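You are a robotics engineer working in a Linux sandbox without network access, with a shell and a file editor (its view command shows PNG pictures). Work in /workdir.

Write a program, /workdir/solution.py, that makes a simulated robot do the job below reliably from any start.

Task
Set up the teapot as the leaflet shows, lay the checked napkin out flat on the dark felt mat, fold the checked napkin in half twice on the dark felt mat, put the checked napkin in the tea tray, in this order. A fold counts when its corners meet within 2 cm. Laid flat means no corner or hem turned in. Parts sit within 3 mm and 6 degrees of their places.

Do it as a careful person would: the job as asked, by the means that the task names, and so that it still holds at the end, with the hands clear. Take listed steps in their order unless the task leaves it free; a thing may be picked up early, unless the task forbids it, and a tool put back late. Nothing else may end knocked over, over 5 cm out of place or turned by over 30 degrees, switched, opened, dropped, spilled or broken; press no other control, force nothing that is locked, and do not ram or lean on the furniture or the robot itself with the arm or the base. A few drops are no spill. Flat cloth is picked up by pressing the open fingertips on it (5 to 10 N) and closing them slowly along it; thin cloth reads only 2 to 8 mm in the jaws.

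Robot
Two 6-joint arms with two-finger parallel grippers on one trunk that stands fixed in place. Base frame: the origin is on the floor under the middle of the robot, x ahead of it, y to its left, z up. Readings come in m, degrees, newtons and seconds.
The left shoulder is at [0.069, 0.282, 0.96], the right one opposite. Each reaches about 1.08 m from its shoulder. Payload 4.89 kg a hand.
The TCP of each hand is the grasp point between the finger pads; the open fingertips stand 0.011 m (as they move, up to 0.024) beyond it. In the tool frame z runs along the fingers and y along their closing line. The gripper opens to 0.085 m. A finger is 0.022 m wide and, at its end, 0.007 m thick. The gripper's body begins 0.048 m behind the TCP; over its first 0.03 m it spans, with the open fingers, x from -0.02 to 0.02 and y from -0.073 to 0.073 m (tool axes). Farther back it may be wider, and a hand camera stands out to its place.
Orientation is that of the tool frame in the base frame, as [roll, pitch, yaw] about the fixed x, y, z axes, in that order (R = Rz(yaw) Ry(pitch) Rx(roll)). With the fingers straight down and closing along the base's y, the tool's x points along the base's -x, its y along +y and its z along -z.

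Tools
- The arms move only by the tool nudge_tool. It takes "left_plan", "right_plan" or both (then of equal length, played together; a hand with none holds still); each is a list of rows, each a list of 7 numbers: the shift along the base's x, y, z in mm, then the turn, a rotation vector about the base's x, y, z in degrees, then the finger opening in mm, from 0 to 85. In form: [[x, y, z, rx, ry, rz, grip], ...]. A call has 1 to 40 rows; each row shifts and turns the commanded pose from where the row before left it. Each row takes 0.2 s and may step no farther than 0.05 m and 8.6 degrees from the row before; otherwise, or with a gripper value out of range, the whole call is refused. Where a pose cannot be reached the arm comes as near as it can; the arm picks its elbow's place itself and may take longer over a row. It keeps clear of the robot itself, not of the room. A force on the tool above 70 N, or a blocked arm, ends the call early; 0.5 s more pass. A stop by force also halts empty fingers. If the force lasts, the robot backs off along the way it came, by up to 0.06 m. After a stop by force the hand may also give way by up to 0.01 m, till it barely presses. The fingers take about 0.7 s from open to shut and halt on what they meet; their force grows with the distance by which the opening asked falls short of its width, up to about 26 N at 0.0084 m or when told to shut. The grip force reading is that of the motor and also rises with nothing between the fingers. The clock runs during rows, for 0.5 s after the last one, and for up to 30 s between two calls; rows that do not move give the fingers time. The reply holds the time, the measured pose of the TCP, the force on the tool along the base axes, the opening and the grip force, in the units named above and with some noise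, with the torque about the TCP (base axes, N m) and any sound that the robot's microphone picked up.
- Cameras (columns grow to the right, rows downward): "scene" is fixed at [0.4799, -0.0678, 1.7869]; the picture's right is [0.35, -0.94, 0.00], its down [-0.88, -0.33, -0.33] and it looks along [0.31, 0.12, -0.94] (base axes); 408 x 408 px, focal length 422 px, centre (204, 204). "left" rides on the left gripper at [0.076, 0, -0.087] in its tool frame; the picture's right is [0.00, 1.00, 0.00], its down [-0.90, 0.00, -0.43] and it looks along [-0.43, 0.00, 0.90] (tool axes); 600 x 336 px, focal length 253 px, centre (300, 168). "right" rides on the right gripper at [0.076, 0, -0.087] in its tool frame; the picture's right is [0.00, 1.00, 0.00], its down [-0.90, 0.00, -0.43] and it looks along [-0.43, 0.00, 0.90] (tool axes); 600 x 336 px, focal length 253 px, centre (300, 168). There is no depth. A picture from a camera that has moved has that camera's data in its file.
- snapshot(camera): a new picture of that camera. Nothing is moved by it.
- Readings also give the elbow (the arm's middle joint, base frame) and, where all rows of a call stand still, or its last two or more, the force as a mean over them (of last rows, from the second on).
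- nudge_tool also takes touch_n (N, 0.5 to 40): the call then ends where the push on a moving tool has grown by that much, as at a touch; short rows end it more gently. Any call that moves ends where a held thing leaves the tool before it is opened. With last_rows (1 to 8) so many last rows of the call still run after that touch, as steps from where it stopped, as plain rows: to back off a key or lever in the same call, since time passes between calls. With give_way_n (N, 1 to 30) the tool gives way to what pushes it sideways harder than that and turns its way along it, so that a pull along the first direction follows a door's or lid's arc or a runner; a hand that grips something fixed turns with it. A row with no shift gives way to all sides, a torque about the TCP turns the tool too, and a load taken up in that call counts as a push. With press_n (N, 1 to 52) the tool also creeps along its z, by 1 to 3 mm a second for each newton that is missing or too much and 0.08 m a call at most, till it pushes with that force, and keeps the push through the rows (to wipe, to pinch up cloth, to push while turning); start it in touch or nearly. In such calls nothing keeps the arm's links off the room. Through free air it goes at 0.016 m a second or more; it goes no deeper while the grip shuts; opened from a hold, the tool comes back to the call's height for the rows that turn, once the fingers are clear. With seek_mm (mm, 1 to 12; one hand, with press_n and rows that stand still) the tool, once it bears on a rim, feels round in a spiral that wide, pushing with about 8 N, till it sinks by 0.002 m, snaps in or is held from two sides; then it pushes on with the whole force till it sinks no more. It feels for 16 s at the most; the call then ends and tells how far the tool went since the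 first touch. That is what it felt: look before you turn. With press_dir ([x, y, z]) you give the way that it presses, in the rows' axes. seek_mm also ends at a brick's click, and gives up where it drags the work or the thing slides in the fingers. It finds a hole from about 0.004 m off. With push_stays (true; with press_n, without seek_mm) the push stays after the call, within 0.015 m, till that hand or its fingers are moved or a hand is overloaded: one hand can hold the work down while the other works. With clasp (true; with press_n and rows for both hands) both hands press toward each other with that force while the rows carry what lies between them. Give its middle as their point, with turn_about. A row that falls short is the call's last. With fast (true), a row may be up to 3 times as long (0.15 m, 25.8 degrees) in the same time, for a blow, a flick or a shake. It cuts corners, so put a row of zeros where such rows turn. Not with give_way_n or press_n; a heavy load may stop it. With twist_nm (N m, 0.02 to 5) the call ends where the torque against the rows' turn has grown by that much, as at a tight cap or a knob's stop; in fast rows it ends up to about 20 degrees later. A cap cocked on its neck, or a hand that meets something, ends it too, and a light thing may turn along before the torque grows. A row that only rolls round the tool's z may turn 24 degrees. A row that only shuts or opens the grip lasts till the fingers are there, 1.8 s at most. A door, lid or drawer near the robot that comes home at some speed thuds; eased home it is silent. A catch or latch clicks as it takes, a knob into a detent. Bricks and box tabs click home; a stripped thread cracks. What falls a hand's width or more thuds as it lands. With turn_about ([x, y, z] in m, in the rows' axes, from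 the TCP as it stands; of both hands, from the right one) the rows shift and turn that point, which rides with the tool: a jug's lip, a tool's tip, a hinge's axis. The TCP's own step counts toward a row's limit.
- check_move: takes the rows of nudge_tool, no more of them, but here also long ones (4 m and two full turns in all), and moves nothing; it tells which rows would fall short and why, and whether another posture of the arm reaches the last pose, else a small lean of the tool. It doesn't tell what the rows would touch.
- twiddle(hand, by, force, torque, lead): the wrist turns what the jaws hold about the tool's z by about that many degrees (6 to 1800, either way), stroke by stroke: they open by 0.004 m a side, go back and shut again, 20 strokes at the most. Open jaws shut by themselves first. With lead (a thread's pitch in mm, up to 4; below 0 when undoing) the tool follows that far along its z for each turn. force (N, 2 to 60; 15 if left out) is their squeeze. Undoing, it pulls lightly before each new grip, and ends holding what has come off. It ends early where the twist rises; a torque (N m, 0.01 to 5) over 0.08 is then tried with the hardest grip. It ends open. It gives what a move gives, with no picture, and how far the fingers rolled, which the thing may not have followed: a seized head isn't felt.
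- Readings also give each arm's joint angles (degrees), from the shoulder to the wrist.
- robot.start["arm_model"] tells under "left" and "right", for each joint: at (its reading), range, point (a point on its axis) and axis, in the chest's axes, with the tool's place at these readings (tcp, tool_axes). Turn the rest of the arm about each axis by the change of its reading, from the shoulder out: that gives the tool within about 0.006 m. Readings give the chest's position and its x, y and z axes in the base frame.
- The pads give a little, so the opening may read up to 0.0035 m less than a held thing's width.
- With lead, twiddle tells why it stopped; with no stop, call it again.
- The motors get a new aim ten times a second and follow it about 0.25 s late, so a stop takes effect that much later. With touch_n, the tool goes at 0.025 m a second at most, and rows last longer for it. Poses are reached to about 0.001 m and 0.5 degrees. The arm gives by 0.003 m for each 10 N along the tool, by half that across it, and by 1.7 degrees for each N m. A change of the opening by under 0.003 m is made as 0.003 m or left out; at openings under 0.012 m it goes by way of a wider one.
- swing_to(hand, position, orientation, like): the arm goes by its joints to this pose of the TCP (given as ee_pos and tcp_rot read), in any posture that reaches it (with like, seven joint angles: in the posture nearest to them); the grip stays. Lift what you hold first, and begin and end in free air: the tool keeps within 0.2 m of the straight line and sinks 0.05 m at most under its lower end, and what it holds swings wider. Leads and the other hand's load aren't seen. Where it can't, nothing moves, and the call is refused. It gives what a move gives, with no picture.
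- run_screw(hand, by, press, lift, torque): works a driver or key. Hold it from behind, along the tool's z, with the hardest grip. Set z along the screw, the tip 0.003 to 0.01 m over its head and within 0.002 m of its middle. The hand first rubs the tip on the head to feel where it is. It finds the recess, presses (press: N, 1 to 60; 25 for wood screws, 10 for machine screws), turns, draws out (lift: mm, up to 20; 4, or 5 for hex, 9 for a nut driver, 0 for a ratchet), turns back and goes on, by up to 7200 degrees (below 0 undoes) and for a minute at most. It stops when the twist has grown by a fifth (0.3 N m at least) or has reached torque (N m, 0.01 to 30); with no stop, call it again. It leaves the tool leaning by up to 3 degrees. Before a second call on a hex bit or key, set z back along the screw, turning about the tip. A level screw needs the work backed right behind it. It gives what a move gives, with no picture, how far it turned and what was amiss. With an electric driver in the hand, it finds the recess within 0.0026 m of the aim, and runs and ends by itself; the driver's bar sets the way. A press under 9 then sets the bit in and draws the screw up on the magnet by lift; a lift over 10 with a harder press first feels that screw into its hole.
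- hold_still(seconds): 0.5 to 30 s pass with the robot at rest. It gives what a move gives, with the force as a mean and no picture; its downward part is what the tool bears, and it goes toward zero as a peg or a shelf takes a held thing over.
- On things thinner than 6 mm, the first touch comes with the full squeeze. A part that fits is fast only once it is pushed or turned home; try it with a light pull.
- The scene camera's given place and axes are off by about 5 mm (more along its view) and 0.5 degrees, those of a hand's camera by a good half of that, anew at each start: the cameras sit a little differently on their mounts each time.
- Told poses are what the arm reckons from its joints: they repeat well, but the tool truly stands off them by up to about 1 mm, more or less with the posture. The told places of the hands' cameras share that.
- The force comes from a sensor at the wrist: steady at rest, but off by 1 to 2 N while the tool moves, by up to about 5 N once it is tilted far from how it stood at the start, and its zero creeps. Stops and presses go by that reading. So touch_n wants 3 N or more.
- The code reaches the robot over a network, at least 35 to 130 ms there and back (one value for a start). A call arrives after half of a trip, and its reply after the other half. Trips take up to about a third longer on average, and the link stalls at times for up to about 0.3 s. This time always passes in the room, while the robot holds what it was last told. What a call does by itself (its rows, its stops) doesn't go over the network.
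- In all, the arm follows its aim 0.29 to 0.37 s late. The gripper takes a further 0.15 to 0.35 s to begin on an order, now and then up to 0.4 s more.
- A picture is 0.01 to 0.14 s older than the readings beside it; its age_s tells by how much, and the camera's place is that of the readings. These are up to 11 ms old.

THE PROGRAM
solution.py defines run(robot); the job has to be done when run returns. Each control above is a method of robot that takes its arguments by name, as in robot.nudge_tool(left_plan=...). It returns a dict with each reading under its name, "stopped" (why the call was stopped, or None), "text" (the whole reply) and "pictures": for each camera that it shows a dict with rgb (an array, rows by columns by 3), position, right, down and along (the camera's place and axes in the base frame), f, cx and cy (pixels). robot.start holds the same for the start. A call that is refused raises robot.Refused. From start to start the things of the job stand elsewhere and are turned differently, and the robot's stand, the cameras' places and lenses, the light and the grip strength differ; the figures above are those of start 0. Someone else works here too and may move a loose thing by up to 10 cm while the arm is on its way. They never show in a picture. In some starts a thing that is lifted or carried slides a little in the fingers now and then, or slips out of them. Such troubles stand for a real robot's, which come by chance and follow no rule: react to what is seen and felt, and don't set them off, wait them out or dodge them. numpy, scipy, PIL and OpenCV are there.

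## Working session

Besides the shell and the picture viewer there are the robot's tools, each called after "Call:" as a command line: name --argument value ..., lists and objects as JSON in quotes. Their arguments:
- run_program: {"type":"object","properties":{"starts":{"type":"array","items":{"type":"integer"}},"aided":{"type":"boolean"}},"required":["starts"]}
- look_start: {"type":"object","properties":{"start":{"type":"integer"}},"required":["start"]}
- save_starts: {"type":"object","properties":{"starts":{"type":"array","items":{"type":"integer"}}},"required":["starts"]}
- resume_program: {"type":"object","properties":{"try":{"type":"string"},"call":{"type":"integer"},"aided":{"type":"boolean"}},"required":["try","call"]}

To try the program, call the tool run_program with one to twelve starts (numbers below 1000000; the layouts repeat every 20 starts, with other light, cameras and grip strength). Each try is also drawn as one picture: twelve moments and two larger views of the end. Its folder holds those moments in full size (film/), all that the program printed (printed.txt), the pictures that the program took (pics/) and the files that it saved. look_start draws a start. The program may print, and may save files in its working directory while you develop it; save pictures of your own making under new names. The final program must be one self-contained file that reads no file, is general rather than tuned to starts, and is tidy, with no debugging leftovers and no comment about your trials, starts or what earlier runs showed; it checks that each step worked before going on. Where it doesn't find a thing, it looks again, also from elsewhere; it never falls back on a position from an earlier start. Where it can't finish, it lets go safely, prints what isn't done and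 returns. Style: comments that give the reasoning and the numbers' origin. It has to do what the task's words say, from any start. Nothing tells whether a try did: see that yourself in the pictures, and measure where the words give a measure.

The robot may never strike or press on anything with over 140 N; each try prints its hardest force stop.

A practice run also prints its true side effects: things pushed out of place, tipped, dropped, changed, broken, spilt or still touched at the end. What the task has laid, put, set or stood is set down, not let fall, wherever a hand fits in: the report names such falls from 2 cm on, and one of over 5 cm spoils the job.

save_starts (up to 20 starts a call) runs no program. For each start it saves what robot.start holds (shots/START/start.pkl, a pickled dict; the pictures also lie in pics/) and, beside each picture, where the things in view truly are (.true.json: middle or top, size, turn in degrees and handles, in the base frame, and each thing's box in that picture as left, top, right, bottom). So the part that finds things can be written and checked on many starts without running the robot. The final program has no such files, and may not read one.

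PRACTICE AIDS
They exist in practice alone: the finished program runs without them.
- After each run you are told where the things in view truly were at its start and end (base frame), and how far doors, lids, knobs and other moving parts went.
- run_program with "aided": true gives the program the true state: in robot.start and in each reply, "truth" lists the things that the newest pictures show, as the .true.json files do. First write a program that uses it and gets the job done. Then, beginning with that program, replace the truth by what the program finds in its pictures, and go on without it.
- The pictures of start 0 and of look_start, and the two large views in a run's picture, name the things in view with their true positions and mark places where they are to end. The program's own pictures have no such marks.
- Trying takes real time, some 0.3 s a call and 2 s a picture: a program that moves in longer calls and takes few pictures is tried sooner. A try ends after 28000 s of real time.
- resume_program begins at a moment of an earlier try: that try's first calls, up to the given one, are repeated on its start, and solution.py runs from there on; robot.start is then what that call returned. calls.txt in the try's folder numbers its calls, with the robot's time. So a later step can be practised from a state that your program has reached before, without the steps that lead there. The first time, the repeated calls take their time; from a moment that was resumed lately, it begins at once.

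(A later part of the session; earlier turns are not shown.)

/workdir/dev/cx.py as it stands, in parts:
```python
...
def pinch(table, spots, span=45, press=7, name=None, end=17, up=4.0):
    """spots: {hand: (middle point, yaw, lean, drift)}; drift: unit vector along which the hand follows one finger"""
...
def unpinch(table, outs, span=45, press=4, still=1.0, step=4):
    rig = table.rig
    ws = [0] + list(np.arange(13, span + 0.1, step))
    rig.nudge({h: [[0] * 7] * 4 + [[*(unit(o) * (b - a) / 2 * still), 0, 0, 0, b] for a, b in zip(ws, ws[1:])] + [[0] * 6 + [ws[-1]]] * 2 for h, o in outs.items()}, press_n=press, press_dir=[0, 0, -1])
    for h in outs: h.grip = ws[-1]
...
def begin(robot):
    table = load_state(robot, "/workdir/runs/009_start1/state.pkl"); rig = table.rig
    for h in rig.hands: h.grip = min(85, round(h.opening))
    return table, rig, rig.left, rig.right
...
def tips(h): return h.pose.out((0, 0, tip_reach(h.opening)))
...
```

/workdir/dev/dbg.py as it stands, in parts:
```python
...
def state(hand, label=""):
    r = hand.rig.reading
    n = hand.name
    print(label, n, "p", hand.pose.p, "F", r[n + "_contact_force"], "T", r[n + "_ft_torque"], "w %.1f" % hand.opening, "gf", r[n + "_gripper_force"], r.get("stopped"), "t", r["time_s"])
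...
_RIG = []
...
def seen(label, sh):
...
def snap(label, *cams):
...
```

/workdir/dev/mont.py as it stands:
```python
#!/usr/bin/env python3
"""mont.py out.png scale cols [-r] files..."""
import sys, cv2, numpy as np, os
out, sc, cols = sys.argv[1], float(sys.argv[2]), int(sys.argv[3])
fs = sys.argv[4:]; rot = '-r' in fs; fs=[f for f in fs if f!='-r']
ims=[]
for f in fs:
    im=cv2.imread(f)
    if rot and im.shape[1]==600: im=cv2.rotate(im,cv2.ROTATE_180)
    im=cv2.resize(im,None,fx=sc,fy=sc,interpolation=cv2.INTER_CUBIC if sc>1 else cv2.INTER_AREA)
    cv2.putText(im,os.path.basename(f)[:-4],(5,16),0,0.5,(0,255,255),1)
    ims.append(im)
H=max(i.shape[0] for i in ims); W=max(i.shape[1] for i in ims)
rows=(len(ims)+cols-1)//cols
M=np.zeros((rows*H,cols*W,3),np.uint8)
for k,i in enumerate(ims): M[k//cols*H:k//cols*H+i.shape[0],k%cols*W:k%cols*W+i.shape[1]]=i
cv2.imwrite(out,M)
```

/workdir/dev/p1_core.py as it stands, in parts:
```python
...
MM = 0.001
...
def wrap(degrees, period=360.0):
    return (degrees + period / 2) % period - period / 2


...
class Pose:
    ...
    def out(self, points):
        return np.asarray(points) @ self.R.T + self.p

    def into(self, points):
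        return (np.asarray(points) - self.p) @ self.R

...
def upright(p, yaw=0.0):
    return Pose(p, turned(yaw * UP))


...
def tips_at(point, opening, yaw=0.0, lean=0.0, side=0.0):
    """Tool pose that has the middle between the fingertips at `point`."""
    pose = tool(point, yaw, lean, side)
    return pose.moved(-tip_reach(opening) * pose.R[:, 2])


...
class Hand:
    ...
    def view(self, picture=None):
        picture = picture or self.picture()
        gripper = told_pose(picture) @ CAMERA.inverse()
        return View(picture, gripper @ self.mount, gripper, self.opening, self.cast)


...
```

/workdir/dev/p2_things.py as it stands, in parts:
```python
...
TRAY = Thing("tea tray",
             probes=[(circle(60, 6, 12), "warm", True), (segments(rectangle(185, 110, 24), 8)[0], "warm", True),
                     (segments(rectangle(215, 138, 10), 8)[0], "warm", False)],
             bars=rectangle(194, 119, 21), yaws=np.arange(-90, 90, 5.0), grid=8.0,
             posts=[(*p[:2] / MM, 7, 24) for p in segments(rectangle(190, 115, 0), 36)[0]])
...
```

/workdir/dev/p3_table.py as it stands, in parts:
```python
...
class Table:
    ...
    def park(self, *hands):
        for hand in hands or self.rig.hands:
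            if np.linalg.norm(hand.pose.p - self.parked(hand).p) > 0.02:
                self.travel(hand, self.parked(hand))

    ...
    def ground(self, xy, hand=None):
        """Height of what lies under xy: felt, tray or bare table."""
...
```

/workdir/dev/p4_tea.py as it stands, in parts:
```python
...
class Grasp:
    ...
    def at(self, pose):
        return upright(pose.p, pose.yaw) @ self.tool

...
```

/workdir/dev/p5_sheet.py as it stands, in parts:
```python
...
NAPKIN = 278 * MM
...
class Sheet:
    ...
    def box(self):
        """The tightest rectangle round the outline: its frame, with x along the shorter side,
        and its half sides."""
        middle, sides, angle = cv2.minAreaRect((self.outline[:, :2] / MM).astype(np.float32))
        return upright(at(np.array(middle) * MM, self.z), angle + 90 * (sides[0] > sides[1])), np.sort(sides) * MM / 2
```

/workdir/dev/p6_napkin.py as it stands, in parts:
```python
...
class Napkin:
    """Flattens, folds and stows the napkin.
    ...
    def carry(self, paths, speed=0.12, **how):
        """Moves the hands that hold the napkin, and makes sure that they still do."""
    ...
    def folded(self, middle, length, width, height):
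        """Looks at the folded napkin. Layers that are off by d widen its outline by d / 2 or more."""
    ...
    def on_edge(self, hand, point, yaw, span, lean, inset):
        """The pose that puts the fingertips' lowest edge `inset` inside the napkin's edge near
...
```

```bash
cd /workdir/dev; cat dbg.py cx.py c23.py e7.py mk.sh last.sh; echo ------; cat c36.py; echo; echo ---- 055; diff <(sed -n '/^def run/,$p' ../runs/055_start1/solution.py) <(sed -n '/^def run/,$p' c36.py)
```

```text
np.set_printoptions(suppress=True, precision=4, linewidth=200)
def truth_of(reply):
    out = {}
    for t in reply.get("truth") or []:
        out.setdefault(t["name"] + ("_top" if "top" in t else ""), t)
    return out
def shot(rig, cam, name):
    r = rig.robot.snapshot(camera=cam)
    cv2.imwrite(f"{name}.png", r["pictures"][cam]["rgb"][:, :, ::-1])
    import pickle
    r["last"] = {k: v for k, v in rig.reading.items() if k != "pictures"}
    pickle.dump(r, open(f"{name}.pkl", "wb"))
    return r
def state(hand, label=""):
    r = hand.rig.reading
    n = hand.name
    print(label, n, "p", hand.pose.p, "F", r[n + "_contact_force"], "T", r[n + "_ft_torque"], "w %.1f" % hand.opening, "gf", r[n + "_gripper_force"], r.get("stopped"), "t", r["time_s"])
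def note(*words):
    def f(w):
        if isinstance(w, (float, np.floating)): return round(float(w), 3)
        if isinstance(w, tuple): return " ".join(str(f(x)) for x in w)
        return w
    print(*[f(w) for w in words])
def save_state(table, name="state.pkl"):
    import pickle
    rig = table.rig
    pickle.dump(dict(start=rig.robot.start if not hasattr(rig, "start0") else rig.start0, cast=rig.cast,
                     hands={h.name: (h.mount.p, h.mount.R, h.cast, table.level[h], h.grip) for h in rig.hands},
                     place={t.name: (p.p, p.R) for t, p in table.place.items()}, shift=table.scene_shift, front=table.front), open(name, "wb"))
def load_state(robot, path):
    import pickle
    d = pickle.load(open(path, "rb"))
    class Stub: start = d["start"]
    rig = Rig(Stub); rig.robot = robot; rig.start0 = d["start"]; rig.cast = d["cast"]
    rig.reading = robot.hold_still(seconds=0.5)
    table = Table(rig)
    for h in rig.hands:
        p, R, h.cast, table.level[h], h.grip = d["hands"][h.name]; h.mount = Pose(p, R)
    things = {t.name: t for t in (MAT, TRAY, WARMER, *PARTS)}
    table.place.update({things[n]: Pose(*v) for n, v in d["place"].items()})
    table.scene_shift, table.front = d["shift"], d["front"]
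    return table
def nap(rig, label, cam="scene"):
    r = shot(rig, cam, label)
    t = truth_of(r).get("checked napkin")
    print(label, None if t is None else {k: v for k, v in t.items() if k not in ("name", "box", "corners")})
    return t
_seen = [0]
_RIG = []
_snap0 = Hand.picture
def _picture(self):
    r = self.rig.robot.snapshot(camera=self.name); _RIG[:] = [r, self.rig]
    return r["pictures"][self.name]
Hand.picture = _picture
def seen(label, sh):
    import pickle
    _seen[0] += 1; name = "%02d%s" % (_seen[0], label)
    r, rig = _RIG
    t = truth_of(r).get("checked napkin")
    v = sh.view; c = sh.middle if sh.found and label != "close" else at(sh.low + np.array(sh.mask.shape) * MM / 2, sh.z)
    half = 200 if label != "close" else 100; sc = 200 / half
    s = np.arange(-half, half, 1 / sc) * MM
    X, Y = np.meshgrid(-s, -s, indexing="ij")
    im = v.sample(v.rgb, v.pixel(np.dstack([c[0] + X, c[1] + Y, 0 * X + sh.z])))[:, :, ::-1].copy()
    def px(q): return (int((c[1] - q[1] + half * MM) / MM * sc), int((c[0] - q[0] + half * MM) / MM * sc))
    if sh.found:
        for p, cut in zip(sh.outline[::3], sh.cut[::3]): cv2.circle(im, px(p), 0, (0, 0, 255) if cut else (255, 255, 0), -1)
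        for k in sh.corners():
            col = (0, 255, 0) if k.true else (0, 255, 255)
            cv2.line(im, px(k.p), px(k.p - 0.015 * k.inward), col, 2 if k.true else 1)
            if k.score > 0.4: cv2.putText(im, "%d" % (k.score * 100), px(k.p - 0.02 * k.inward + (0, 0.015, 0)), 0, 0.45, col, 1)
    if t and "own_corners" in t:
        K = np.array(t["own_corners"])
        for k, p in enumerate(K):
            q = v.on_level(v.pixel(p), sh.z); cv2.circle(im, px(q), 7, (255, 0, 0), 1); cv2.putText(im, str(k), px(q + (-0.012, -0.008, 0)), 0, 0.4, (255, 0, 0), 1)
        D = np.linalg.norm(K[:, None] - K, axis=2) / MM
        print(name, "t", rig.reading["time_s"], "open", t["lies_open"], "top", t["top_z"], "K", (K * 1000).round().astype(int).tolist(), "near", np.sort(D, 1)[:, 1].max().round(), "all", D.max().round())
    cv2.imwrite(name + ".png", im)
    pickle.dump(dict(rgb=v.rgb, f=v.f, c=v.centre, cam=(v.camera.p, v.camera.R), grip=None if v.gripper is None else (v.gripper.p, v.gripper.R), opening=v.opening, cast=v.cast, low=sh.low, shape=sh.mask.shape, z=sh.z, t=t), open(name + ".pkl", "wb"))

def snap(label, *cams):
    rig = _RIG[1]
    for cam in cams or ("scene",):
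        _seen[0] += 1; name = "%02d%s" % (_seen[0], label)
        r = rig.robot.snapshot(camera=cam)
        im = r["pictures"][cam]["rgb"][:, :, ::-1]
        if cam == "scene": im = cv2.resize(im[90:330, 70:310], (400, 400), interpolation=cv2.INTER_CUBIC)
        else: im = im[::-1, ::-1][:, 100:500]
        cv2.imwrite(name + ".png", im)
        t = truth_of(r).get("checked napkin")
        if t and "own_corners" in t and cam == (cams or ("scene",))[0]:
            print(name, "t", rig.reading["time_s"], "open", t["lies_open"], "K", (np.array(t["own_corners"]) * 1000).round().astype(int).tolist(), "tips", [(tips(h) * 1000).round().astype(int).tolist() for h in rig.hands], "w", [round(h.opening, 1) for h in rig.hands])
def st(rig, label): print(label, "w %.1f %.1f" % (rig.left.opening, rig.right.opening), "gf", rig.reading["left_gripper_force"], rig.reading["right_gripper_force"], rig.reading["stopped"], "t", rig.reading["time_s"])
def pinch(table, spots, span=45, press=7, name=None, end=17, up=4.0):
    """spots: {hand: (middle point, yaw, lean, drift)}; drift: unit vector along which the hand follows one finger"""
    rig = table.rig
    if any(abs(h.grip - span) > 1 for h in spots): rig.set_grips({h: span for h in spots})
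    g = {h: tips_at(at(p, table.ground(p, h) + 0.011 * abs(np.sin(np.radians(lean)))), span, yaw, lean) for h, (p, yaw, lean, _) in spots.items()}
    for h in g:
        if not h.reaches(g[h], g[h].raised(0.06), spare=0): print("REACH", h.name, h.slack(g[h]))
    rig.go({h: [h.pose.raised(max(0, 0.83 - h.pose.p[2])), g[h].raised(0.06)] for h in g})
    rig.go({h: [g[h].raised(0.005)] for h in g}, speed=0.1, rest=1)
    rig.go({h: [g[h].raised(0.004)] for h in g}, speed=0.02)
    for h in g:
        print("off", h.name, (h.pose.p - g[h].raised(0.004).p) / MM)
        if name: shot(rig, h.name, name + "a" + h.name[0])
    ws = list(np.linspace(span, end, int(round((span - end) / 4)) + 1))
    rig.nudge({h: [[0] * 6 + [span]] * 5 + [[*(np.array(spots[h][3]) * (a - b) / 2), 0, 0, 0, b] for a, b in zip(ws, ws[1:])] + [[0] * 6 + [end]] * 3 for h in g}, press_n=press, press_dir=[0, 0, -1])
    rig.nudge({h: [[0, 0, up, 0, 0, 0, end], [0] * 6 + [end]] for h in g})
    print("F", [h.force[2] for h in g])
    rig.nudge({h: [[0] * 7] for h in g})
    for h in g:
        h.grip = 0
        if name: shot(rig, h.name, name + "b" + h.name[0])
    st(rig, "pinched")
def unpinch(table, outs, span=45, press=4, still=1.0, step=4):
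    rig = table.rig
    ws = [0] + list(np.arange(13, span + 0.1, step))
    rig.nudge({h: [[0] * 7] * 4 + [[*(unit(o) * (b - a) / 2 * still), 0, 0, 0, b] for a, b in zip(ws, ws[1:])] + [[0] * 6 + [ws[-1]]] * 2 for h, o in outs.items()}, press_n=press, press_dir=[0, 0, -1])
    for h in outs: h.grip = ws[-1]
def top_view(table, hand, point, name, h=0.2):
    hand.set_grip(85)
    hand.go(tool(at(point, 0.743 + h) + (0.02, 0, 0), 0, -12), rest=1)
    return nap(table.rig, name, hand.name)
def pair(table, frame, *P, yaw=-90, lean=0, hands=None, **kw):
    """P: (x, z, half, tilt) in the frame; left hand's yaw, the right one mirrored"""
    rig = table.rig
    def one(h, x, z, half, tilt):
        R = turned([0, -tilt, 0]) @ tool((0, 0, 0), yaw * h.side, lean).R
        return upright(at(frame.p, table.level[h]), frame.yaw) @ Pose(np.array((x, h.side * half, z)) - tip_reach(0) * R[:, 2], R)
    paths = {h: [one(h, *p) for p in P] for h in hands or rig.hands}
    for h in paths:
        if not h.reaches(*paths[h], spare=0): print("REACH", h.name, [round(h.slack(p), 3) for p in paths[h]])
    r = rig.go(paths, **kw)
    for h in paths:
        if np.linalg.norm(h.pose.p - paths[h][-1].p) > 0.004: print("SHORT", h.name, (h.pose.p - paths[h][-1].p) / MM)
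    return r
def slip_out(table, hands, opening=16):
    rig = table.rig
    for h in hands: h.grip = opening
    rig.go({h: [h.pose.raised(opening / 2 * MM * abs(h.pose.R[2, 1]))] for h in hands}, rest=4)
    rig.go({h: [backed(h.pose, 0.04)] for h in hands}, speed=0.05)
    rig.go({h: [h.pose.raised(0.06)] for h in hands})
def begin(robot):
    table = load_state(robot, "/workdir/runs/009_start1/state.pkl"); rig = table.rig
    for h in rig.hands: h.grip = min(85, round(h.opening))
    return table, rig, rig.left, rig.right
O = np.zeros(3)
def tips(h): return h.pose.out((0, 0, tip_reach(h.opening)))
class Bar:
    def __init__(self, table, hands, yaw):
        self.table, self.rig = table, table.rig
        self.frame = upright(np.mean([tips(h) for h in hands], 0), yaw)
        self.holds = {h: self.frame.inverse() @ h.pose for h in hands}
    def level(self):
        for h, p in self.holds.items():
            p.p[2] -= p.out((0, 0, tip_reach(0)))[2]
    def poses(self, h, place, P):
        return [upright(at(place.p, self.table.level[h]), place.yaw) @ Pose((x, 0, z), turned([0, -tilt, 0])) @ self.holds[h] for x, z, tilt in P]
    def go(self, place, *P, **kw):
        paths = {h: self.poses(h, place, P) for h in self.holds}
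        for h in paths:
            if not h.reaches(*paths[h], spare=0): print("REACH", h.name, [round(h.slack(p), 3) for p in paths[h]])
        r = self.rig.go(paths, **kw)
        for h in paths:
            if np.linalg.norm(h.pose.p - paths[h][-1].p) > 0.004: print("SHORT", h.name, (h.pose.p - paths[h][-1].p) / MM, self.rig.reading["text"][:300])
        return r
def clamp(table, hand, p, yaw, lean, span, z, name=None):
    hand.set_grip(span)
    g = tips_at(at(p, table.ground(p, hand) + z), 10, yaw, lean)
    hand.go(backed(g, 0.06), rest=1)
    if name: shot(table.rig, hand.name, name + "0")
    hand.go(g, speed=0.08, rest=1); print("off", (hand.pose.p - g.p) / MM)
    if name: shot(table.rig, hand.name, name + "a")
    table.rig.nudge({hand: [[0] * 6 + [w] for w in np.arange(span, 12, -6)] + [[0] * 7]}); hand.grip = 0
    if name: shot(table.rig, hand.name, name + "b")
    st(table.rig, "clamped")
def spread(t):
    K = np.array(t["own_corners"]); return max(np.linalg.norm(a - b) for a in K for b in K)
def run(robot):
    table, rig, L, R = begin(robot)
    n = Napkin(table)
    try:
        n.stow(n.fold_twice(n.fold_once(n.flatten())))
    except (Stuck, Setback) as e:
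        print("STUCK", e)
def run(robot):
    rig = Rig(robot); table = Table(rig); table.survey()
    try:
        TeaSet(table).set_up()
        save_state(table)
        print("TEA DONE", rig.reading["time_s"])
        n = Napkin(table)
        n.stow(n.fold_twice(n.fold_once(n.flatten())))
        print("ALL DONE")
    except (Stuck, Setback) as e:
        print("STUCK", e)
#!/bin/bash
# mk.sh extra.py ... : solution.py = parts + extras
cd /workdir/dev
cat p[0-9]_*.py "$@" > ../solution.py
python -m py_compile ../solution.py && wc -l ../solution.py
#!/bin/bash
# last.sh scale cols : montage of the newest run
d=$(ls -d /workdir/runs/* | tail -1); cd $d; date; python /workdir/dev/mont.py /workdir/v/a.png ${1:-1} ${2:-5} $(ls [0-9][0-9]*.png | head -${3:-30})
------
def run(robot):
    table, rig, L, R = begin(robot)
    n = Napkin(table); _RIG[:] = [None, rig]
    try:
        sheet = n.sheet(R.view(), n.mat.p, 0.35, R)
        hand, tray = R, table.place[TRAY].p
        frame, half = sheet.box()
        frame = upright(frame.p, wrap(frame.yaw, 90))
        x, y, _ = frame.into(sheet.outline).T
        aside = 0.01
        edge = x[np.abs(y - aside) < 0.015].min()
        span = 61
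        point = frame.out((edge + (span / 2 - 8) * MM, aside, 0))
        pose = tips_at(at(point, table.level[hand] + 2.5 * MM), span, frame.yaw - 90, 0, 2)
        table.park(L)
        table.travel(hand, pose.raised(0.08))
        hand.set_grip(span)
        n.lower({hand: pose})
        d = frame.R[:, 0]
        rig.nudge({hand: [[0] * 6 + [span]] * 6 + [[0] * 6 + [span - 4]] + [[*2 * d, 0, 0, 0, w] for w in range(span - 8, 12, -4)] + [[*2 * d, 0, 0, 0, 13]] + [[0] * 6 + [13]] * 2}, press_n=6, press_dir=[0, 0, -1])
        snap("p", "right"); state(hand)
        rig.nudge({hand: [[0, 0, 3.5, 0, 0, 0, 13], [*2 * d, 0, 0, 0, 0], [0] * 7]}); hand.grip = 0; n.shut(hand)
        snap("p", "right"); state(hand)
        p0 = tips(hand)
        def stop(p, height, yaw, side):
            return tips_at(at(p, table.ground(tray, hand) + height), 0, yaw - 90, 0, side)
        for p in (stop(p0 + (-0.012, 0, 0), 0.008, 0, 5), stop(p0 + (-0.035, -0.01, 0), 0.012, 8, 10), stop(p0 + (-0.065, -0.06, 0), 0.02, 35, 10), stop(tray + (-0.105, 0.15, 0), 0.035, 75, 10),
                  stop(tray + (-0.09, 0.03, 0), 0.03, 90, 10), stop(tray + (-0.085, -0.01, 0), 0.02, 92, 5), stop(tray + (-0.085, -0.025, 0), 0.005, 92, 2)):
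            n.carry({hand: [p]}, speed=0.06); snap("s", "right")
        rig.nudge({hand: [[0] * 7] * 4 + [[0, -5, 0, 0, 0, 0, 13]] + [[0, -2, 0, 0, 0, 0, w] for w in range(17, 62, 4)] + [[0] * 6 + [61]] * 2}, press_n=3, press_dir=[0, 0, -1]); hand.grip = 61
        snap("o", "right")
        hand.go(hand.pose.raised(0.06), speed=0.08)
        n.folded(tray + (-0.06, 0, 0), NAPKIN / 2, NAPKIN / 2, 0.28)
    except (Stuck, Setback) as e:
        print("STUCK", e)

---- 055
10c10
<         aside = 0.02
---
>         aside = 0.01
12c12
<         span = 37
---
>         span = 61
14c14
<         pose = tips_at(at(point, table.level[hand] + 2.5 * MM), span, frame.yaw - 90, 0, 6)
---
>         pose = tips_at(at(point, table.level[hand] + 2.5 * MM), span, frame.yaw - 90, 0, 2)
20c20
<         rig.nudge({hand: [[0] * 6 + [span]] * 5 + [[*2 * d, 0, 0, 0, w] for w in range(span - 4, 12, -4)] + [[0] * 6 + [13]] * 2}, press_n=4, press_dir=[0, 0, -1])
---
>         rig.nudge({hand: [[0] * 6 + [span]] * 6 + [[0] * 6 + [span - 4]] + [[*2 * d, 0, 0, 0, w] for w in range(span - 8, 12, -4)] + [[*2 * d, 0, 0, 0, 13]] + [[0] * 6 + [13]] * 2}, press_n=6, press_dir=[0, 0, -1])
22,24c22
<         rig.nudge({hand: [[*2 * d, 0, 0, 0, 13], [*3 * d, 0, 0, 0, 0], [0] * 7, [0] * 7]}); hand.grip = 0
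<         snap("p", "right"); state(hand)
<         rig.nudge({hand: [[0, 0, 2, 0, 0, 0, 0], [0] * 7]}); n.shut(hand)
---
>         rig.nudge({hand: [[0, 0, 3.5, 0, 0, 0, 13], [*2 * d, 0, 0, 0, 0], [0] * 7]}); hand.grip = 0; n.shut(hand)
29,30c27,28
<         for p in (stop(p0 + (-0.012, 0, 0), 0.009, 0, 50), stop(p0 + (-0.03, -0.01, 0), 0.015, 8, 50), stop(p0 + (-0.055, -0.06, 0), 0.02, 35, 50), stop(tray + (-0.105, 0.15, 0), 0.04, 75, 50),
<                   stop(tray + (-0.09, 0.03, 0), 0.035, 90, 45), stop(tray + (-0.085, -0.025, 0), 0.025, 92, 45), stop(tray + (-0.085, -0.045, 0), 0.009, 92, 40)):
---
>         for p in (stop(p0 + (-0.012, 0, 0), 0.008, 0, 5), stop(p0 + (-0.035, -0.01, 0), 0.012, 8, 10), stop(p0 + (-0.065, -0.06, 0), 0.02, 35, 10), stop(tray + (-0.105, 0.15, 0), 0.035, 75, 10),
>                   stop(tray + (-0.09, 0.03, 0), 0.03, 90, 10), stop(tray + (-0.085, -0.01, 0), 0.02, 92, 5), stop(tray + (-0.085, -0.025, 0), 0.005, 92, 2)):
32,33c30
<         hand.grip = 16
<         rig.go({hand: [hand.pose.raised(5 * MM)]}, rest=4)
---
>         rig.nudge({hand: [[0] * 7] * 4 + [[0, -5, 0, 0, 0, 0, 13]] + [[0, -2, 0, 0, 0, 0, w] for w in range(17, 62, 4)] + [[0] * 6 + [61]] * 2}, press_n=3, press_dir=[0, 0, -1]); hand.grip = 61
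35d31
<         rig.go({hand: [backed(hand.pose, 0.04)]}, speed=0.05)
```

```bash
cd /workdir/dev; cat > c40.py <<'EOF'
def run(robot):
    table, rig, L, R = begin(robot)
    n = Napkin(table); _RIG[:] = [None, rig]
    try:
        sheet = n.sheet(R.view(), n.mat.p, 0.35, R)
        seen("start", sheet)
        hand, tray = R, table.place[TRAY].p
        frame, half = sheet.box()
        frame = upright(frame.p, wrap(frame.yaw, 90))
        x, y, _ = frame.into(sheet.outline).T
        aside = 0.0
        edge = x[np.abs(y - aside) < 0.015].min()
        span = 44
        table.park(L)
        pose = n.on_edge(hand, frame.out((edge, aside, 0)), frame.yaw, span, 8, 2 * MM)
        n.pinch({hand: pose}, span, press=5)
        snap("p", "right"); state(hand)
        p0 = tips(hand)
        def stop(p, height, yaw, lean):
            return tips_at(at(p, table.ground(tray, hand) + height), 0, yaw, lean)
        for p in (stop(p0 + (-0.012, 0, 0), 0.009, 0, 20), stop(p0 + (-0.03, -0.01, 0), 0.015, 8, 25), stop(p0 + (-0.055, -0.06, 0), 0.02, 35, 25), stop(tray + (-0.105, 0.15, 0), 0.04, 75, 25),
                  stop(tray + (-0.09, 0.03, 0), 0.035, 90, 25), stop(tray + (-0.085, -0.025, 0), 0.025, 92, 20), stop(tray + (-0.085, -0.055, 0), 0.006, 92, 10)):
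            n.carry({hand: [p]}, speed=0.06); snap("s", "right")
        n.unpinch([hand], span)
        snap("o", "right")
        n.folded(tray + (-0.06, 0, 0), NAPKIN / 2, NAPKIN / 2, 0.28)
    except (Stuck, Setback) as e:
        print("STUCK", e)
EOF
./mk.sh dbg.py cx.py c40.py
```

```text
2031 ../solution.py
```

Call:
resume_program --try "049_start1" --call 335 --aided true

```text
start 1: the program ran to its end; ended at 649 s after 38 calls; force stops 0; side effects: none; picture: runs/061_start1/film.png
truly, at the start (base frame, m): tealight glass middle [0.716, -0.19, 0.749], turned 104.0 degrees; tealight middle [0.701, -0.1, 0.751], turned 128.0 degrees; warmer cross middle [0.724, 0.044, 0.75], turned -48.0 degrees; teapot middle [0.907, 0.044, 0.781], turned 112.0 degrees; tea infuser middle [0.791, -0.19, 0.773], turned -86.0 degrees; teapot lid middle [0.853, -0.113, 0.759], turned 176.0 degrees; checked napkin middle [0.797, 0.299, 0.758], its own corners [[0.742, 0.395, 0.757], [0.775, 0.283, 0.741], [0.828, 0.185, 0.741], [0.843, 0.395, 0.741]], 33% lying open; dark felt mat top [0.828, -0.03, 0.743], turned 180.0 degrees; tea tray top [0.843, -0.36, 0.746], turned 180.0 degrees; tea tray middle [0.843, -0.36, 0.752], turned -90.0 degrees
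truly, at the end (base frame, m): tealight glass middle [0.97, -0.36, 0.758], turned 75.0 degrees; warmer cross middle [0.97, -0.361, 0.789], turned -90.0 degrees; teapot middle [0.97, -0.358, 0.834], turned -90.0 degrees; tea infuser middle [0.971, -0.359, 0.852], turned -100.0 degrees; teapot lid middle [0.972, -0.359, 0.891], turned 159.0 degrees; checked napkin middle [0.749, -0.348, 0.755], its own corners [[0.721, -0.258, 0.747], [0.727, -0.258, 0.748], [0.658, -0.342, 0.747], [0.713, -0.269, 0.747]], 25% lying open; dark felt mat top [0.828, -0.03, 0.743], turned 180.0 degrees; tea tray top [0.843, -0.36, 0.746], turned 180.0 degrees; tea tray middle [0.843, -0.36, 0.752], turned -90.0 degrees; tea warmer middle [0.971, -0.36, 0.768], turned -90.0 degrees
01start t 597.5 open 0.27 top 0.76 K [[906, -7, 744], [906, -14, 745], [901, -14, 749], [896, -9, 744]] near 9.0 all 11.0
02close t 600.4 open 0.27 top 0.76 K [[906, -7, 744], [906, -14, 745], [901, -14, 749], [896, -9, 744]] near 9.0 all 11.0
edge right [2.12   5.8482 6.7761]
03touch t 604.7 open 0.27 K [[906, -7, 744], [906, -14, 745], [900, -13, 746], [896, -9, 744]] tips [[420, 450, 986], [780, -75, 747]] w [15.7, 44.0]
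shut [('right', 2.8, 8.8)]
04p t 615.3 open 0.24 K [[905, -8, 744], [906, -15, 745], [889, -17, 747], [896, -9, 744]] tips [[420, 450, 986], [780, -75, 748]] w [15.7, 2.8]
 right p [ 0.7766 -0.0748  0.7718] F [0.9, -0.5, 1.2] T [0.06, 0.09, 0.04] w 2.8 gf 8.8 None t 615.3
05s t 616.7 open 0.26 K [[899, -12, 744], [899, -19, 745], [879, -26, 747], [890, -13, 744]] tips [[420, 450, 986], [768, -75, 753]] w [15.7, 2.5]
06s t 618.0 open 0.26 K [[876, -11, 744], [877, -18, 745], [855, -30, 747], [867, -13, 744]] tips [[420, 450, 986], [750, -86, 760]] w [15.7, 2.0]
07s t 620.0 open 0.25 K [[809, -14, 744], [812, -20, 745], [798, -42, 747], [801, -19, 744]] tips [[420, 450, 986], [725, -135, 764]] w [15.7, 2.0]
08s t 622.4 open 0.24 K [[735, -65, 744], [742, -67, 745], [679, -131, 744], [732, -74, 744]] tips [[420, 450, 986], [737, -208, 784]] w [15.7, 2.0]
09s t 625.6 open 0.21 K [[714, -184, 744], [721, -184, 744], [674, -247, 765], [708, -195, 744]] tips [[420, 450, 986], [752, -327, 780]] w [15.7, 2.0]
10s t 627.5 open 0.22 K [[713, -247, 766], [719, -243, 767], [676, -306, 747], [706, -251, 747]] tips [[420, 450, 986], [757, -383, 769]] w [15.7, 2.0]
11s t 629.1 open 0.23 K [[720, -261, 747], [725, -260, 748], [667, -344, 747], [712, -271, 747]] tips [[420, 450, 986], [757, -412, 752]] w [15.7, 2.0]
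12o t 634.8 open 0.25 K [[721, -258, 747], [727, -258, 748], [658, -342, 747], [713, -269, 747]] tips [[420, 450, 986], [757, -423, 807]] w [15.7, 44.0]
13look t 639.6 open 0.25 top 0.788 K [[721, -258, 747], [727, -258, 748], [658, -342, 747], [713, -269, 747]] near 91.0 all 109.0
14look t 648.5 open 0.25 top 0.788 K [[721, -258, 747], [727, -258, 748], [658, -342, 747], [713, -269, 747]] near 91.0 all 109.0
folded? [0.1593 0.1609] 0.233 164.162 [ 0.7399 -0.3459  0.7465]
STUCK the corners do not meet
```

```bash
/workdir/dev/last.sh 0.9 5 20
```

```text
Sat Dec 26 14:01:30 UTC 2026
```

View /workdir/v/a.png

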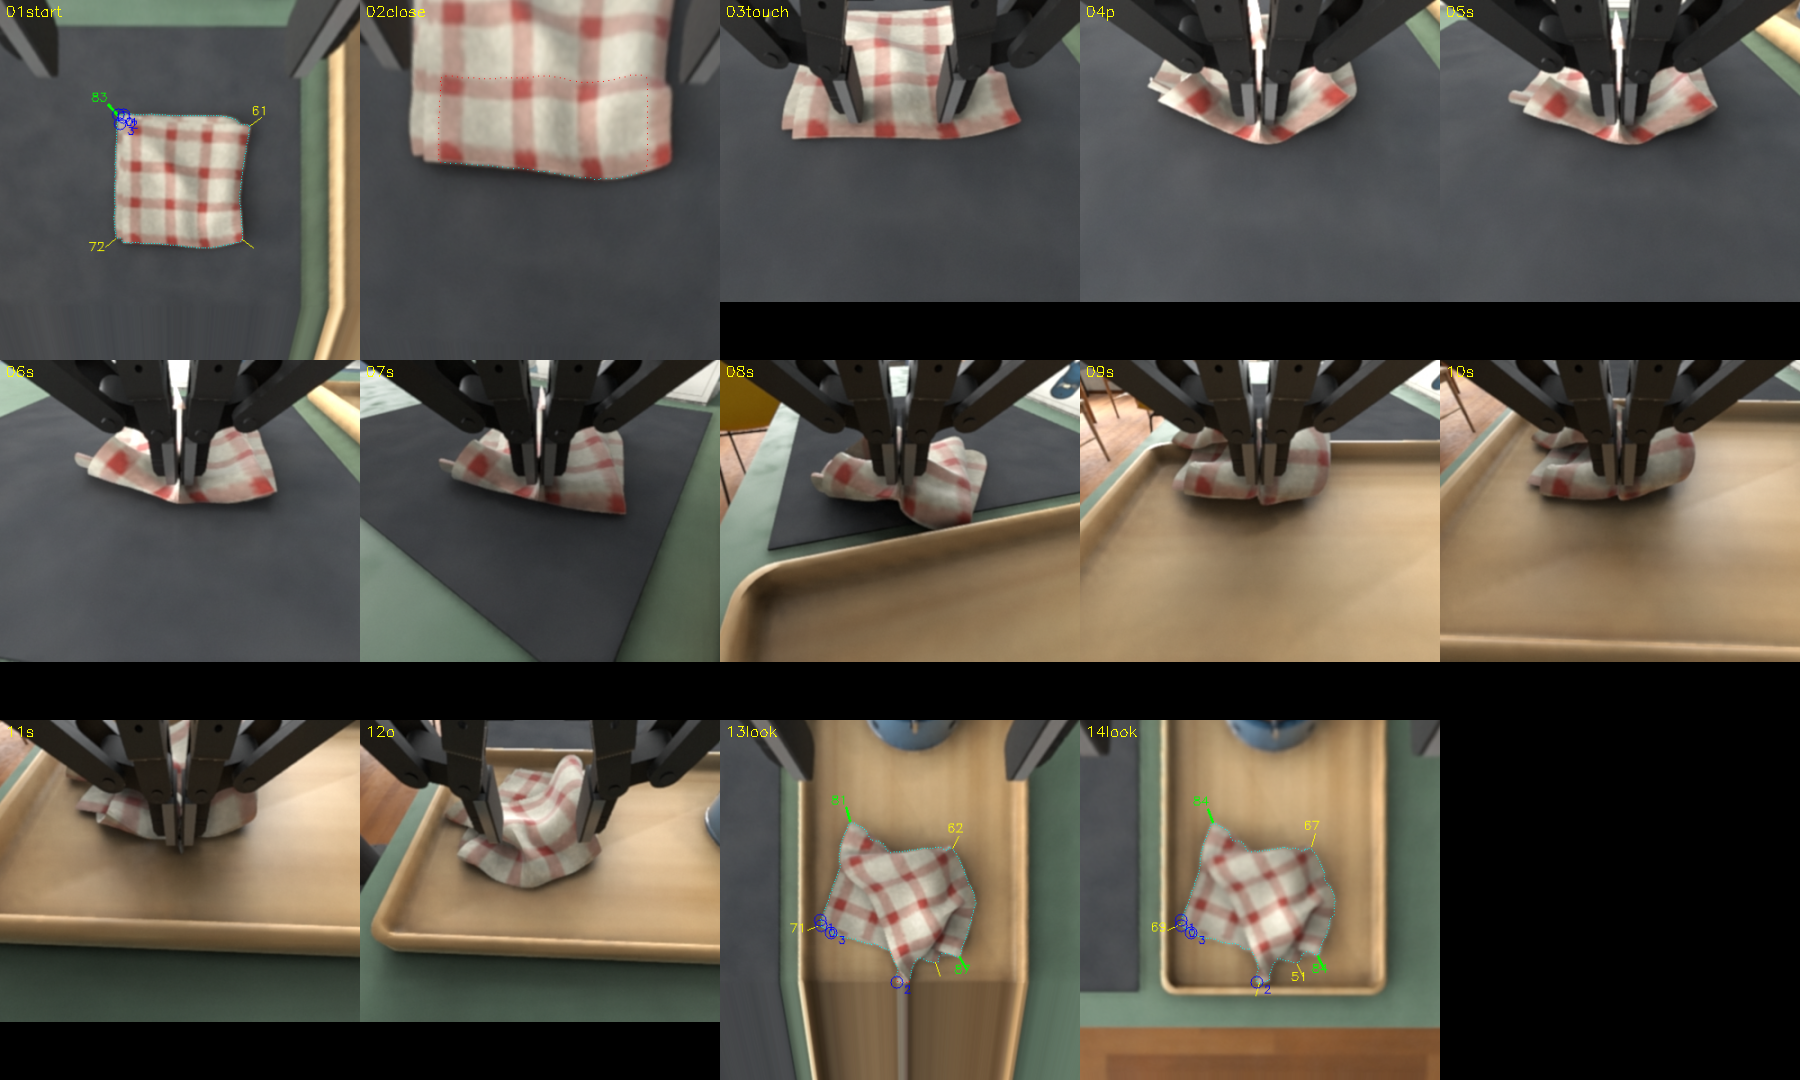

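```bash
cd /workdir/runs; for r in 052 055 056 057 059; do echo == $r; grep -E " K |shut| w " ${r}_start1/printed.txt | cut -c1-190; done
```

```text
== 052
01touch t 605.5 open 0.27 K [[906, -7, 744], [906, -14, 745], [901, -14, 748], [896, -9, 744]] tips [[420, 450, 986], [773, -75, 748]] w [15.7, 42.0]
shut [('right', 2.8, 4.0)]
02p t 615.9 open 0.25 K [[906, -6, 744], [907, -13, 745], [890, -10, 753], [897, -8, 744]] tips [[420, 450, 986], [787, -76, 748]] w [15.7, 2.8]
03s t 617.7 open 0.24 K [[866, 1, 744], [868, -7, 745], [845, -1, 746], [861, 0, 744]] tips [[420, 450, 986], [762, -86, 770]] w [15.7, 2.8]
05s t 619.8 open 0.24 K [[794, -4, 744], [799, -9, 745], [774, -13, 746], [790, -6, 744]] tips [[420, 450, 986], [737, -125, 774]] w [15.7, 2.8]
07s t 622.6 open 0.24 K [[698, -103, 744], [705, -104, 745], [688, -124, 746], [696, -108, 744]] tips [[420, 450, 986], [736, -228, 785]] w [16.0, 2.8]
09s t 625.5 open 0.24 K [[683, -217, 752], [692, -215, 752], [679, -236, 767], [682, -219, 753]] tips [[420, 450, 986], [756, -328, 785]] w [16.0, 2.8]
11s t 627.5 open 0.24 K [[683, -273, 747], [691, -270, 748], [680, -297, 752], [682, -276, 747]] tips [[420, 450, 986], [762, -383, 770]] w [16.0, 2.8]
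13s t 629.1 open 0.25 K [[686, -286, 747], [694, -283, 748], [682, -309, 753], [685, -288, 747]] tips [[420, 451, 986], [761, -402, 751]] w [16.0, 2.8]
15o t 631.2 open 0.26 K [[686, -286, 747], [694, -283, 748], [682, -309, 755], [685, -288, 747]] tips [[420, 450, 986], [762, -425, 752]] w [16.0, 45.6]
16look t 635.2 open 0.26 top 0.768 K [[686, -286, 747], [694, -283, 748], [682, -309, 755], [685, -288, 747]] near 23.0 all 29.0
== 055
01p t 609.9 open 0.26 K [[912, -11, 744], [914, -18, 744], [905, -15, 746], [897, -9, 744]] tips [[420, 450, 986], [785, -56, 745]] w [15.7, 12.9]
 right p [ 0.7825 -0.0558  0.7694] F [-0.3, 0.3, 1.3] T [-0.01, 0.0, 0.02] w 12.9 gf 0.8 None t 609.9
02p t 612.1 open 0.25 K [[917, -13, 744], [919, -20, 744], [912, -17, 747], [899, -9, 744]] tips [[420, 450, 986], [789, -56, 745]] w [15.7, 2.0]
 right p [ 0.7868 -0.0558  0.7694] F [1.1, -0.1, 1.7] T [0.04, 0.02, 0.03] w 2.0 gf 2.0 None t 612.1
shut [('right', 2.0, 2.4)]
03p t 614.2 open 0.25 K [[917, -13, 744], [919, -20, 744], [912, -17, 747], [899, -9, 744]] tips [[420, 450, 986], [790, -56, 747]] w [15.7, 2.0]
 right p [ 0.7876 -0.0559  0.7708] F [0.4, 0.0, 0.3] T [0.02, 0.08, 0.02] w 2.0 gf 2.4 None t 614.2
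04s t 616.6 open 0.27 K [[916, -12, 744], [916, -19, 744], [900, -12, 749], [899, -9, 744]] tips [[420, 450, 986], [778, -56, 754]] w [15.7, 2.0]
05s t 618.0 open 0.27 K [[889, -3, 744], [891, -10, 744], [873, -5, 748], [872, -2, 744]] tips [[420, 450, 986], [760, -66, 760]] w [15.7, 2.0]
06s t 620.2 open 0.27 K [[822, -3, 744], [826, -8, 744], [808, -11, 748], [806, -10, 744]] tips [[420, 450, 986], [735, -116, 764]] w [15.7, 2.0]
07s t 623.0 open 0.26 K [[727, -72, 744], [734, -73, 744], [722, -87, 746], [719, -88, 744]] tips [[420, 450, 986], [737, -207, 785]] w [15.7, 2.0]
08s t 626.1 open 0.26 K [[698, -198, 744], [703, -197, 744], [696, -212, 758], [695, -216, 748]] tips [[420, 450, 986], [752, -327, 779]] w [15.7, 2.0]
09s t 628.1 open 0.27 K [[696, -253, 747], [701, -251, 747], [696, -270, 751], [694, -271, 747]] tips [[420, 450, 986], [757, -383, 769]] w [15.7, 2.0]
10s t 629.5 open 0.27 K [[697, -268, 747], [702, -267, 747], [696, -286, 752], [695, -286, 747]] tips [[420, 450, 986], [757, -402, 753]] w [15.7, 2.0]
11o t 631.3 open 0.27 K [[697, -268, 747], [702, -267, 747], [696, -285, 752], [695, -286, 747]] tips [[420, 450, 986], [757, -402, 759]] w [15.7, 16.0]
12look t 638.5 open 0.28 top 0.767 K [[697, -268, 747], [702, -267, 747], [696, -285, 752], [695, -286, 747]] near 5.0 all 20.0
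== 056
01p t 609.6 open 0.25 K [[906, -7, 744], [907, -14, 745], [898, -13, 751], [896, -9, 744]] tips [[420, 450, 986], [796, -66, 744]] w [15.7, 35.6]
 right p [ 0.795  -0.0657  0.7674] F [-3.1, -0.6, 5.5] T [0.0, -0.01, 0.03] w 35.6 gf 1.4 None t 609.6
02p t 613.7 open 0.23 K [[908, -8, 744], [910, -14, 744], [901, -12, 750], [896, -9, 744]] tips [[420, 450, 986], [809, -66, 745]] w [15.7, 13.7]
 right p [ 0.8076 -0.0657  0.7695] F [-2.3, 1.4, 6.2] T [0.08, 0.03, 0.02] w 13.7 gf 3.5 None t 613.7
03p t 615.6 open 0.22 K [[909, -9, 744], [911, -14, 744], [903, -12, 750], [896, -9, 744]] tips [[420, 450, 986], [811, -66, 746]] w [15.7, 12.0]
 right p [ 0.8096 -0.0657  0.7696] F [-3.4, 0.8, 6.2] T [0.0, 0.08, 0.04] w 12.0 gf 18.1 None t 615.6
shut [('right', 12.0, 18.3)]
04p t 617.8 open 0.22 K [[909, -9, 744], [911, -15, 744], [903, -13, 750], [896, -9, 744]] tips [[420, 450, 986], [811, -66, 746]] w [15.7, 12.0]
 right p [ 0.81   -0.0661  0.7697] F [-2.1, 1.5, 4.1] T [0.02, 0.07, 0.03] w 12.0 gf 18.3 None t 617.8
05s t 620.1 open 0.24 K [[912, -10, 744], [902, -15, 745], [881, -7, 746], [899, -9, 744]] tips [[420, 450, 986], [799, -67, 752]] w [15.7, 3.1]
06s t 621.5 open 0.25 K [[890, -5, 744], [877, -15, 746], [856, -9, 747], [891, -7, 744]] tips [[420, 450, 986], [781, -76, 760]] w [15.7, 3.1]
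07s t 623.7 open 0.26 K [[819, -10, 745], [813, -28, 746], [790, -32, 747], [822, -11, 744]] tips [[420, 450, 986], [756, -126, 765]] w [15.7, 3.1]
08s t 626.4 open 0.25 K [[713, -85, 746], [718, -105, 746], [702, -122, 749], [715, -84, 744]] tips [[420, 450, 986], [736, -208, 785]] w [15.7, 2.8]
09s t 629.5 open 0.26 K [[683, -214, 754], [699, -230, 764], [686, -251, 768], [684, -216, 747]] tips [[420, 450, 986], [752, -328, 779]] w [15.7, 2.8]
10s t 631.3 open 0.26 K [[685, -259, 752], [701, -275, 749], [689, -298, 752], [686, -256, 747]] tips [[420, 450, 986], [756, -373, 770]] w [15.7, 2.8]
11s t 632.7 open 0.28 K [[684, -272, 751], [700, -289, 749], [688, -313, 754], [684, -270, 747]] tips [[420, 450, 986], [757, -393, 754]] w [15.7, 3.6]
12o t 634.5 open 0.28 K [[684, -272, 751], [700, -288, 749], [688, -312, 751], [684, -270, 747]] tips [[420, 450, 986], [757, -393, 758]] w [15.7, 15.7]
13look t 640.8 open 0.28 top 0.775 K [[684, -272, 751], [700, -288, 749], [688, -312, 752], [684, -270, 747]] near 27.0 all 42.0
== 057
01p t 610.8 open 0.22 K [[906, -8, 744], [909, -14, 744], [900, -13, 751], [896, -9, 744]] tips [[420, 450, 986], [808, -66, 745]] w [15.7, 12.0]
 right p [ 0.807  -0.066   0.7695] F [-3.4, 0.1, 6.2] T [0.07, 0.06, 0.03] w 12.0 gf 1.7 None t 610.8
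shut [('right', 3.6, 20.6)]
02p t 613.1 open 0.22 K [[908, -7, 744], [911, -14, 744], [898, -12, 753], [897, -8, 744]] tips [[420, 450, 986], [811, -66, 746]] w [15.7, 3.6]
 right p [ 0.8096 -0.0663  0.7703] F [0.0, 0.2, 0.3] T [-0.03, 0.07, 0.03] w 3.6 gf 20.6 None t 613.1
03s t 614.5 open 0.23 K [[897, -5, 745], [899, -11, 745], [882, -7, 754], [897, -8, 744]] tips [[420, 450, 986], [798, -67, 752]] w [15.7, 3.6]
04s t 616.1 open 0.23 K [[863, 0, 745], [866, -6, 745], [849, -3, 752], [874, -4, 744]] tips [[420, 450, 986], [775, -76, 757]] w [15.7, 3.6]
05s t 618.1 open 0.23 K [[788, -19, 745], [794, -23, 745], [776, -28, 749], [801, -18, 744]] tips [[420, 450, 986], [746, -126, 764]] w [15.7, 3.6]
06s t 620.6 open 0.22 K [[702, -103, 745], [709, -103, 745], [697, -117, 746], [711, -94, 744]] tips [[420, 450, 986], [737, -207, 780]] w [15.7, 3.1]
07s t 623.8 open 0.21 K [[680, -250, 765], [687, -247, 768], [678, -262, 758], [686, -234, 772]] tips [[420, 450, 986], [752, -327, 774]] w [15.7, 3.1]
08s t 625.6 open 0.23 K [[683, -279, 748], [690, -275, 748], [683, -295, 753], [688, -261, 747]] tips [[420, 450, 986], [757, -368, 764]] w [15.7, 3.1]
09s t 627.0 open 0.24 K [[684, -290, 748], [691, -286, 748], [685, -307, 757], [689, -272, 747]] tips [[420, 450, 986], [757, -382, 750]] w [15.7, 3.1]
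10o t 631.6 open 0.23 K [[685, -290, 747], [694, -285, 748], [686, -304, 756], [690, -276, 746]] tips [[420, 450, 986], [757, -411, 748]] w [15.7, 61.3]
11look t 637.5 open 0.24 top 0.775 K [[685, -290, 748], [694, -285, 748], [686, -304, 756], [690, -276, 747]] near 16.0 all 30.0
== 059
01p t 604.1 open 0.27 K [[906, -7, 744], [906, -14, 745], [901, -13, 748], [896, -9, 744]] tips [[420, 450, 986], [776, -136, 750]] w [15.7, 41.2]
02p t 608.2 open 0.26 K [[905, -7, 744], [906, -14, 745], [897, -15, 752], [896, -9, 744]] tips [[420, 450, 986], [786, -126, 747]] w [15.7, 11.2]
 right p [ 0.7824 -0.1294  0.7701] F [0.5, -0.9, 2.3] T [0.06, 0.13, 0.05] w 11.2 gf 2.0 None t 608.2
shut [('right', 2.5, 4.9)]
03p t 611.2 open 0.26 K [[905, -7, 744], [905, -15, 745], [895, -17, 755], [896, -9, 744]] tips [[420, 450, 986], [788, -124, 748]] w [15.7, 2.5]
 right p [ 0.7847 -0.1271  0.7714] F [-0.2, 0.1, 1.5] T [0.0, 0.03, 0.01] w 2.5 gf 4.9 None t 611.2
04s t 613.2 open 0.26 K [[904, -8, 744], [904, -18, 745], [888, -24, 759], [896, -9, 744]] tips [[420, 450, 986], [780, -132, 754]] w [15.7, 2.5]
05s t 615.1 open 0.27 K [[868, -17, 744], [870, -30, 746], [853, -38, 758], [860, -17, 744]] tips [[420, 450, 986], [770, -165, 760]] w [15.7, 2.5]
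06s t 617.1 open 0.26 K [[820, -46, 745], [825, -58, 746], [812, -69, 755], [813, -48, 744]] tips [[420, 450, 986], [766, -208, 780]] w [15.7, 2.5]
07s t 620.3 open 0.28 K [[761, -151, 751], [777, -163, 747], [768, -175, 756], [754, -154, 744]] tips [[420, 450, 986], [782, -327, 774]] w [15.7, 2.5]
08s t 622.5 open 0.27 K [[773, -233, 790], [790, -239, 777], [779, -244, 772], [765, -226, 780]] tips [[420, 450, 986], [777, -393, 770]] w [15.7, 2.5]
09s t 624.3 open 0.28 K [[798, -248, 763], [809, -263, 750], [794, -271, 759], [789, -248, 761]] tips [[420, 450, 986], [747, -417, 754]] w [15.7, 3.1]
10o t 626.0 open 0.28 K [[798, -248, 763], [809, -262, 750], [797, -268, 756], [789, -248, 761]] tips [[420, 450, 986], [747, -417, 757]] w [15.7, 17.9]
11look t 632.7 open 0.28 top 0.763 K [[798, -248, 763], [809, -262, 750], [797, -268, 756], [789, -248, 761]] near 15.0 all 27.0
```

```bash
cd /workdir/runs/055_start1; python /workdir/dev/mont.py /workdir/v/a.png 0.9 5 $(ls [0-9][0-9]*.png | head -15)
```

```text
(no output)
```

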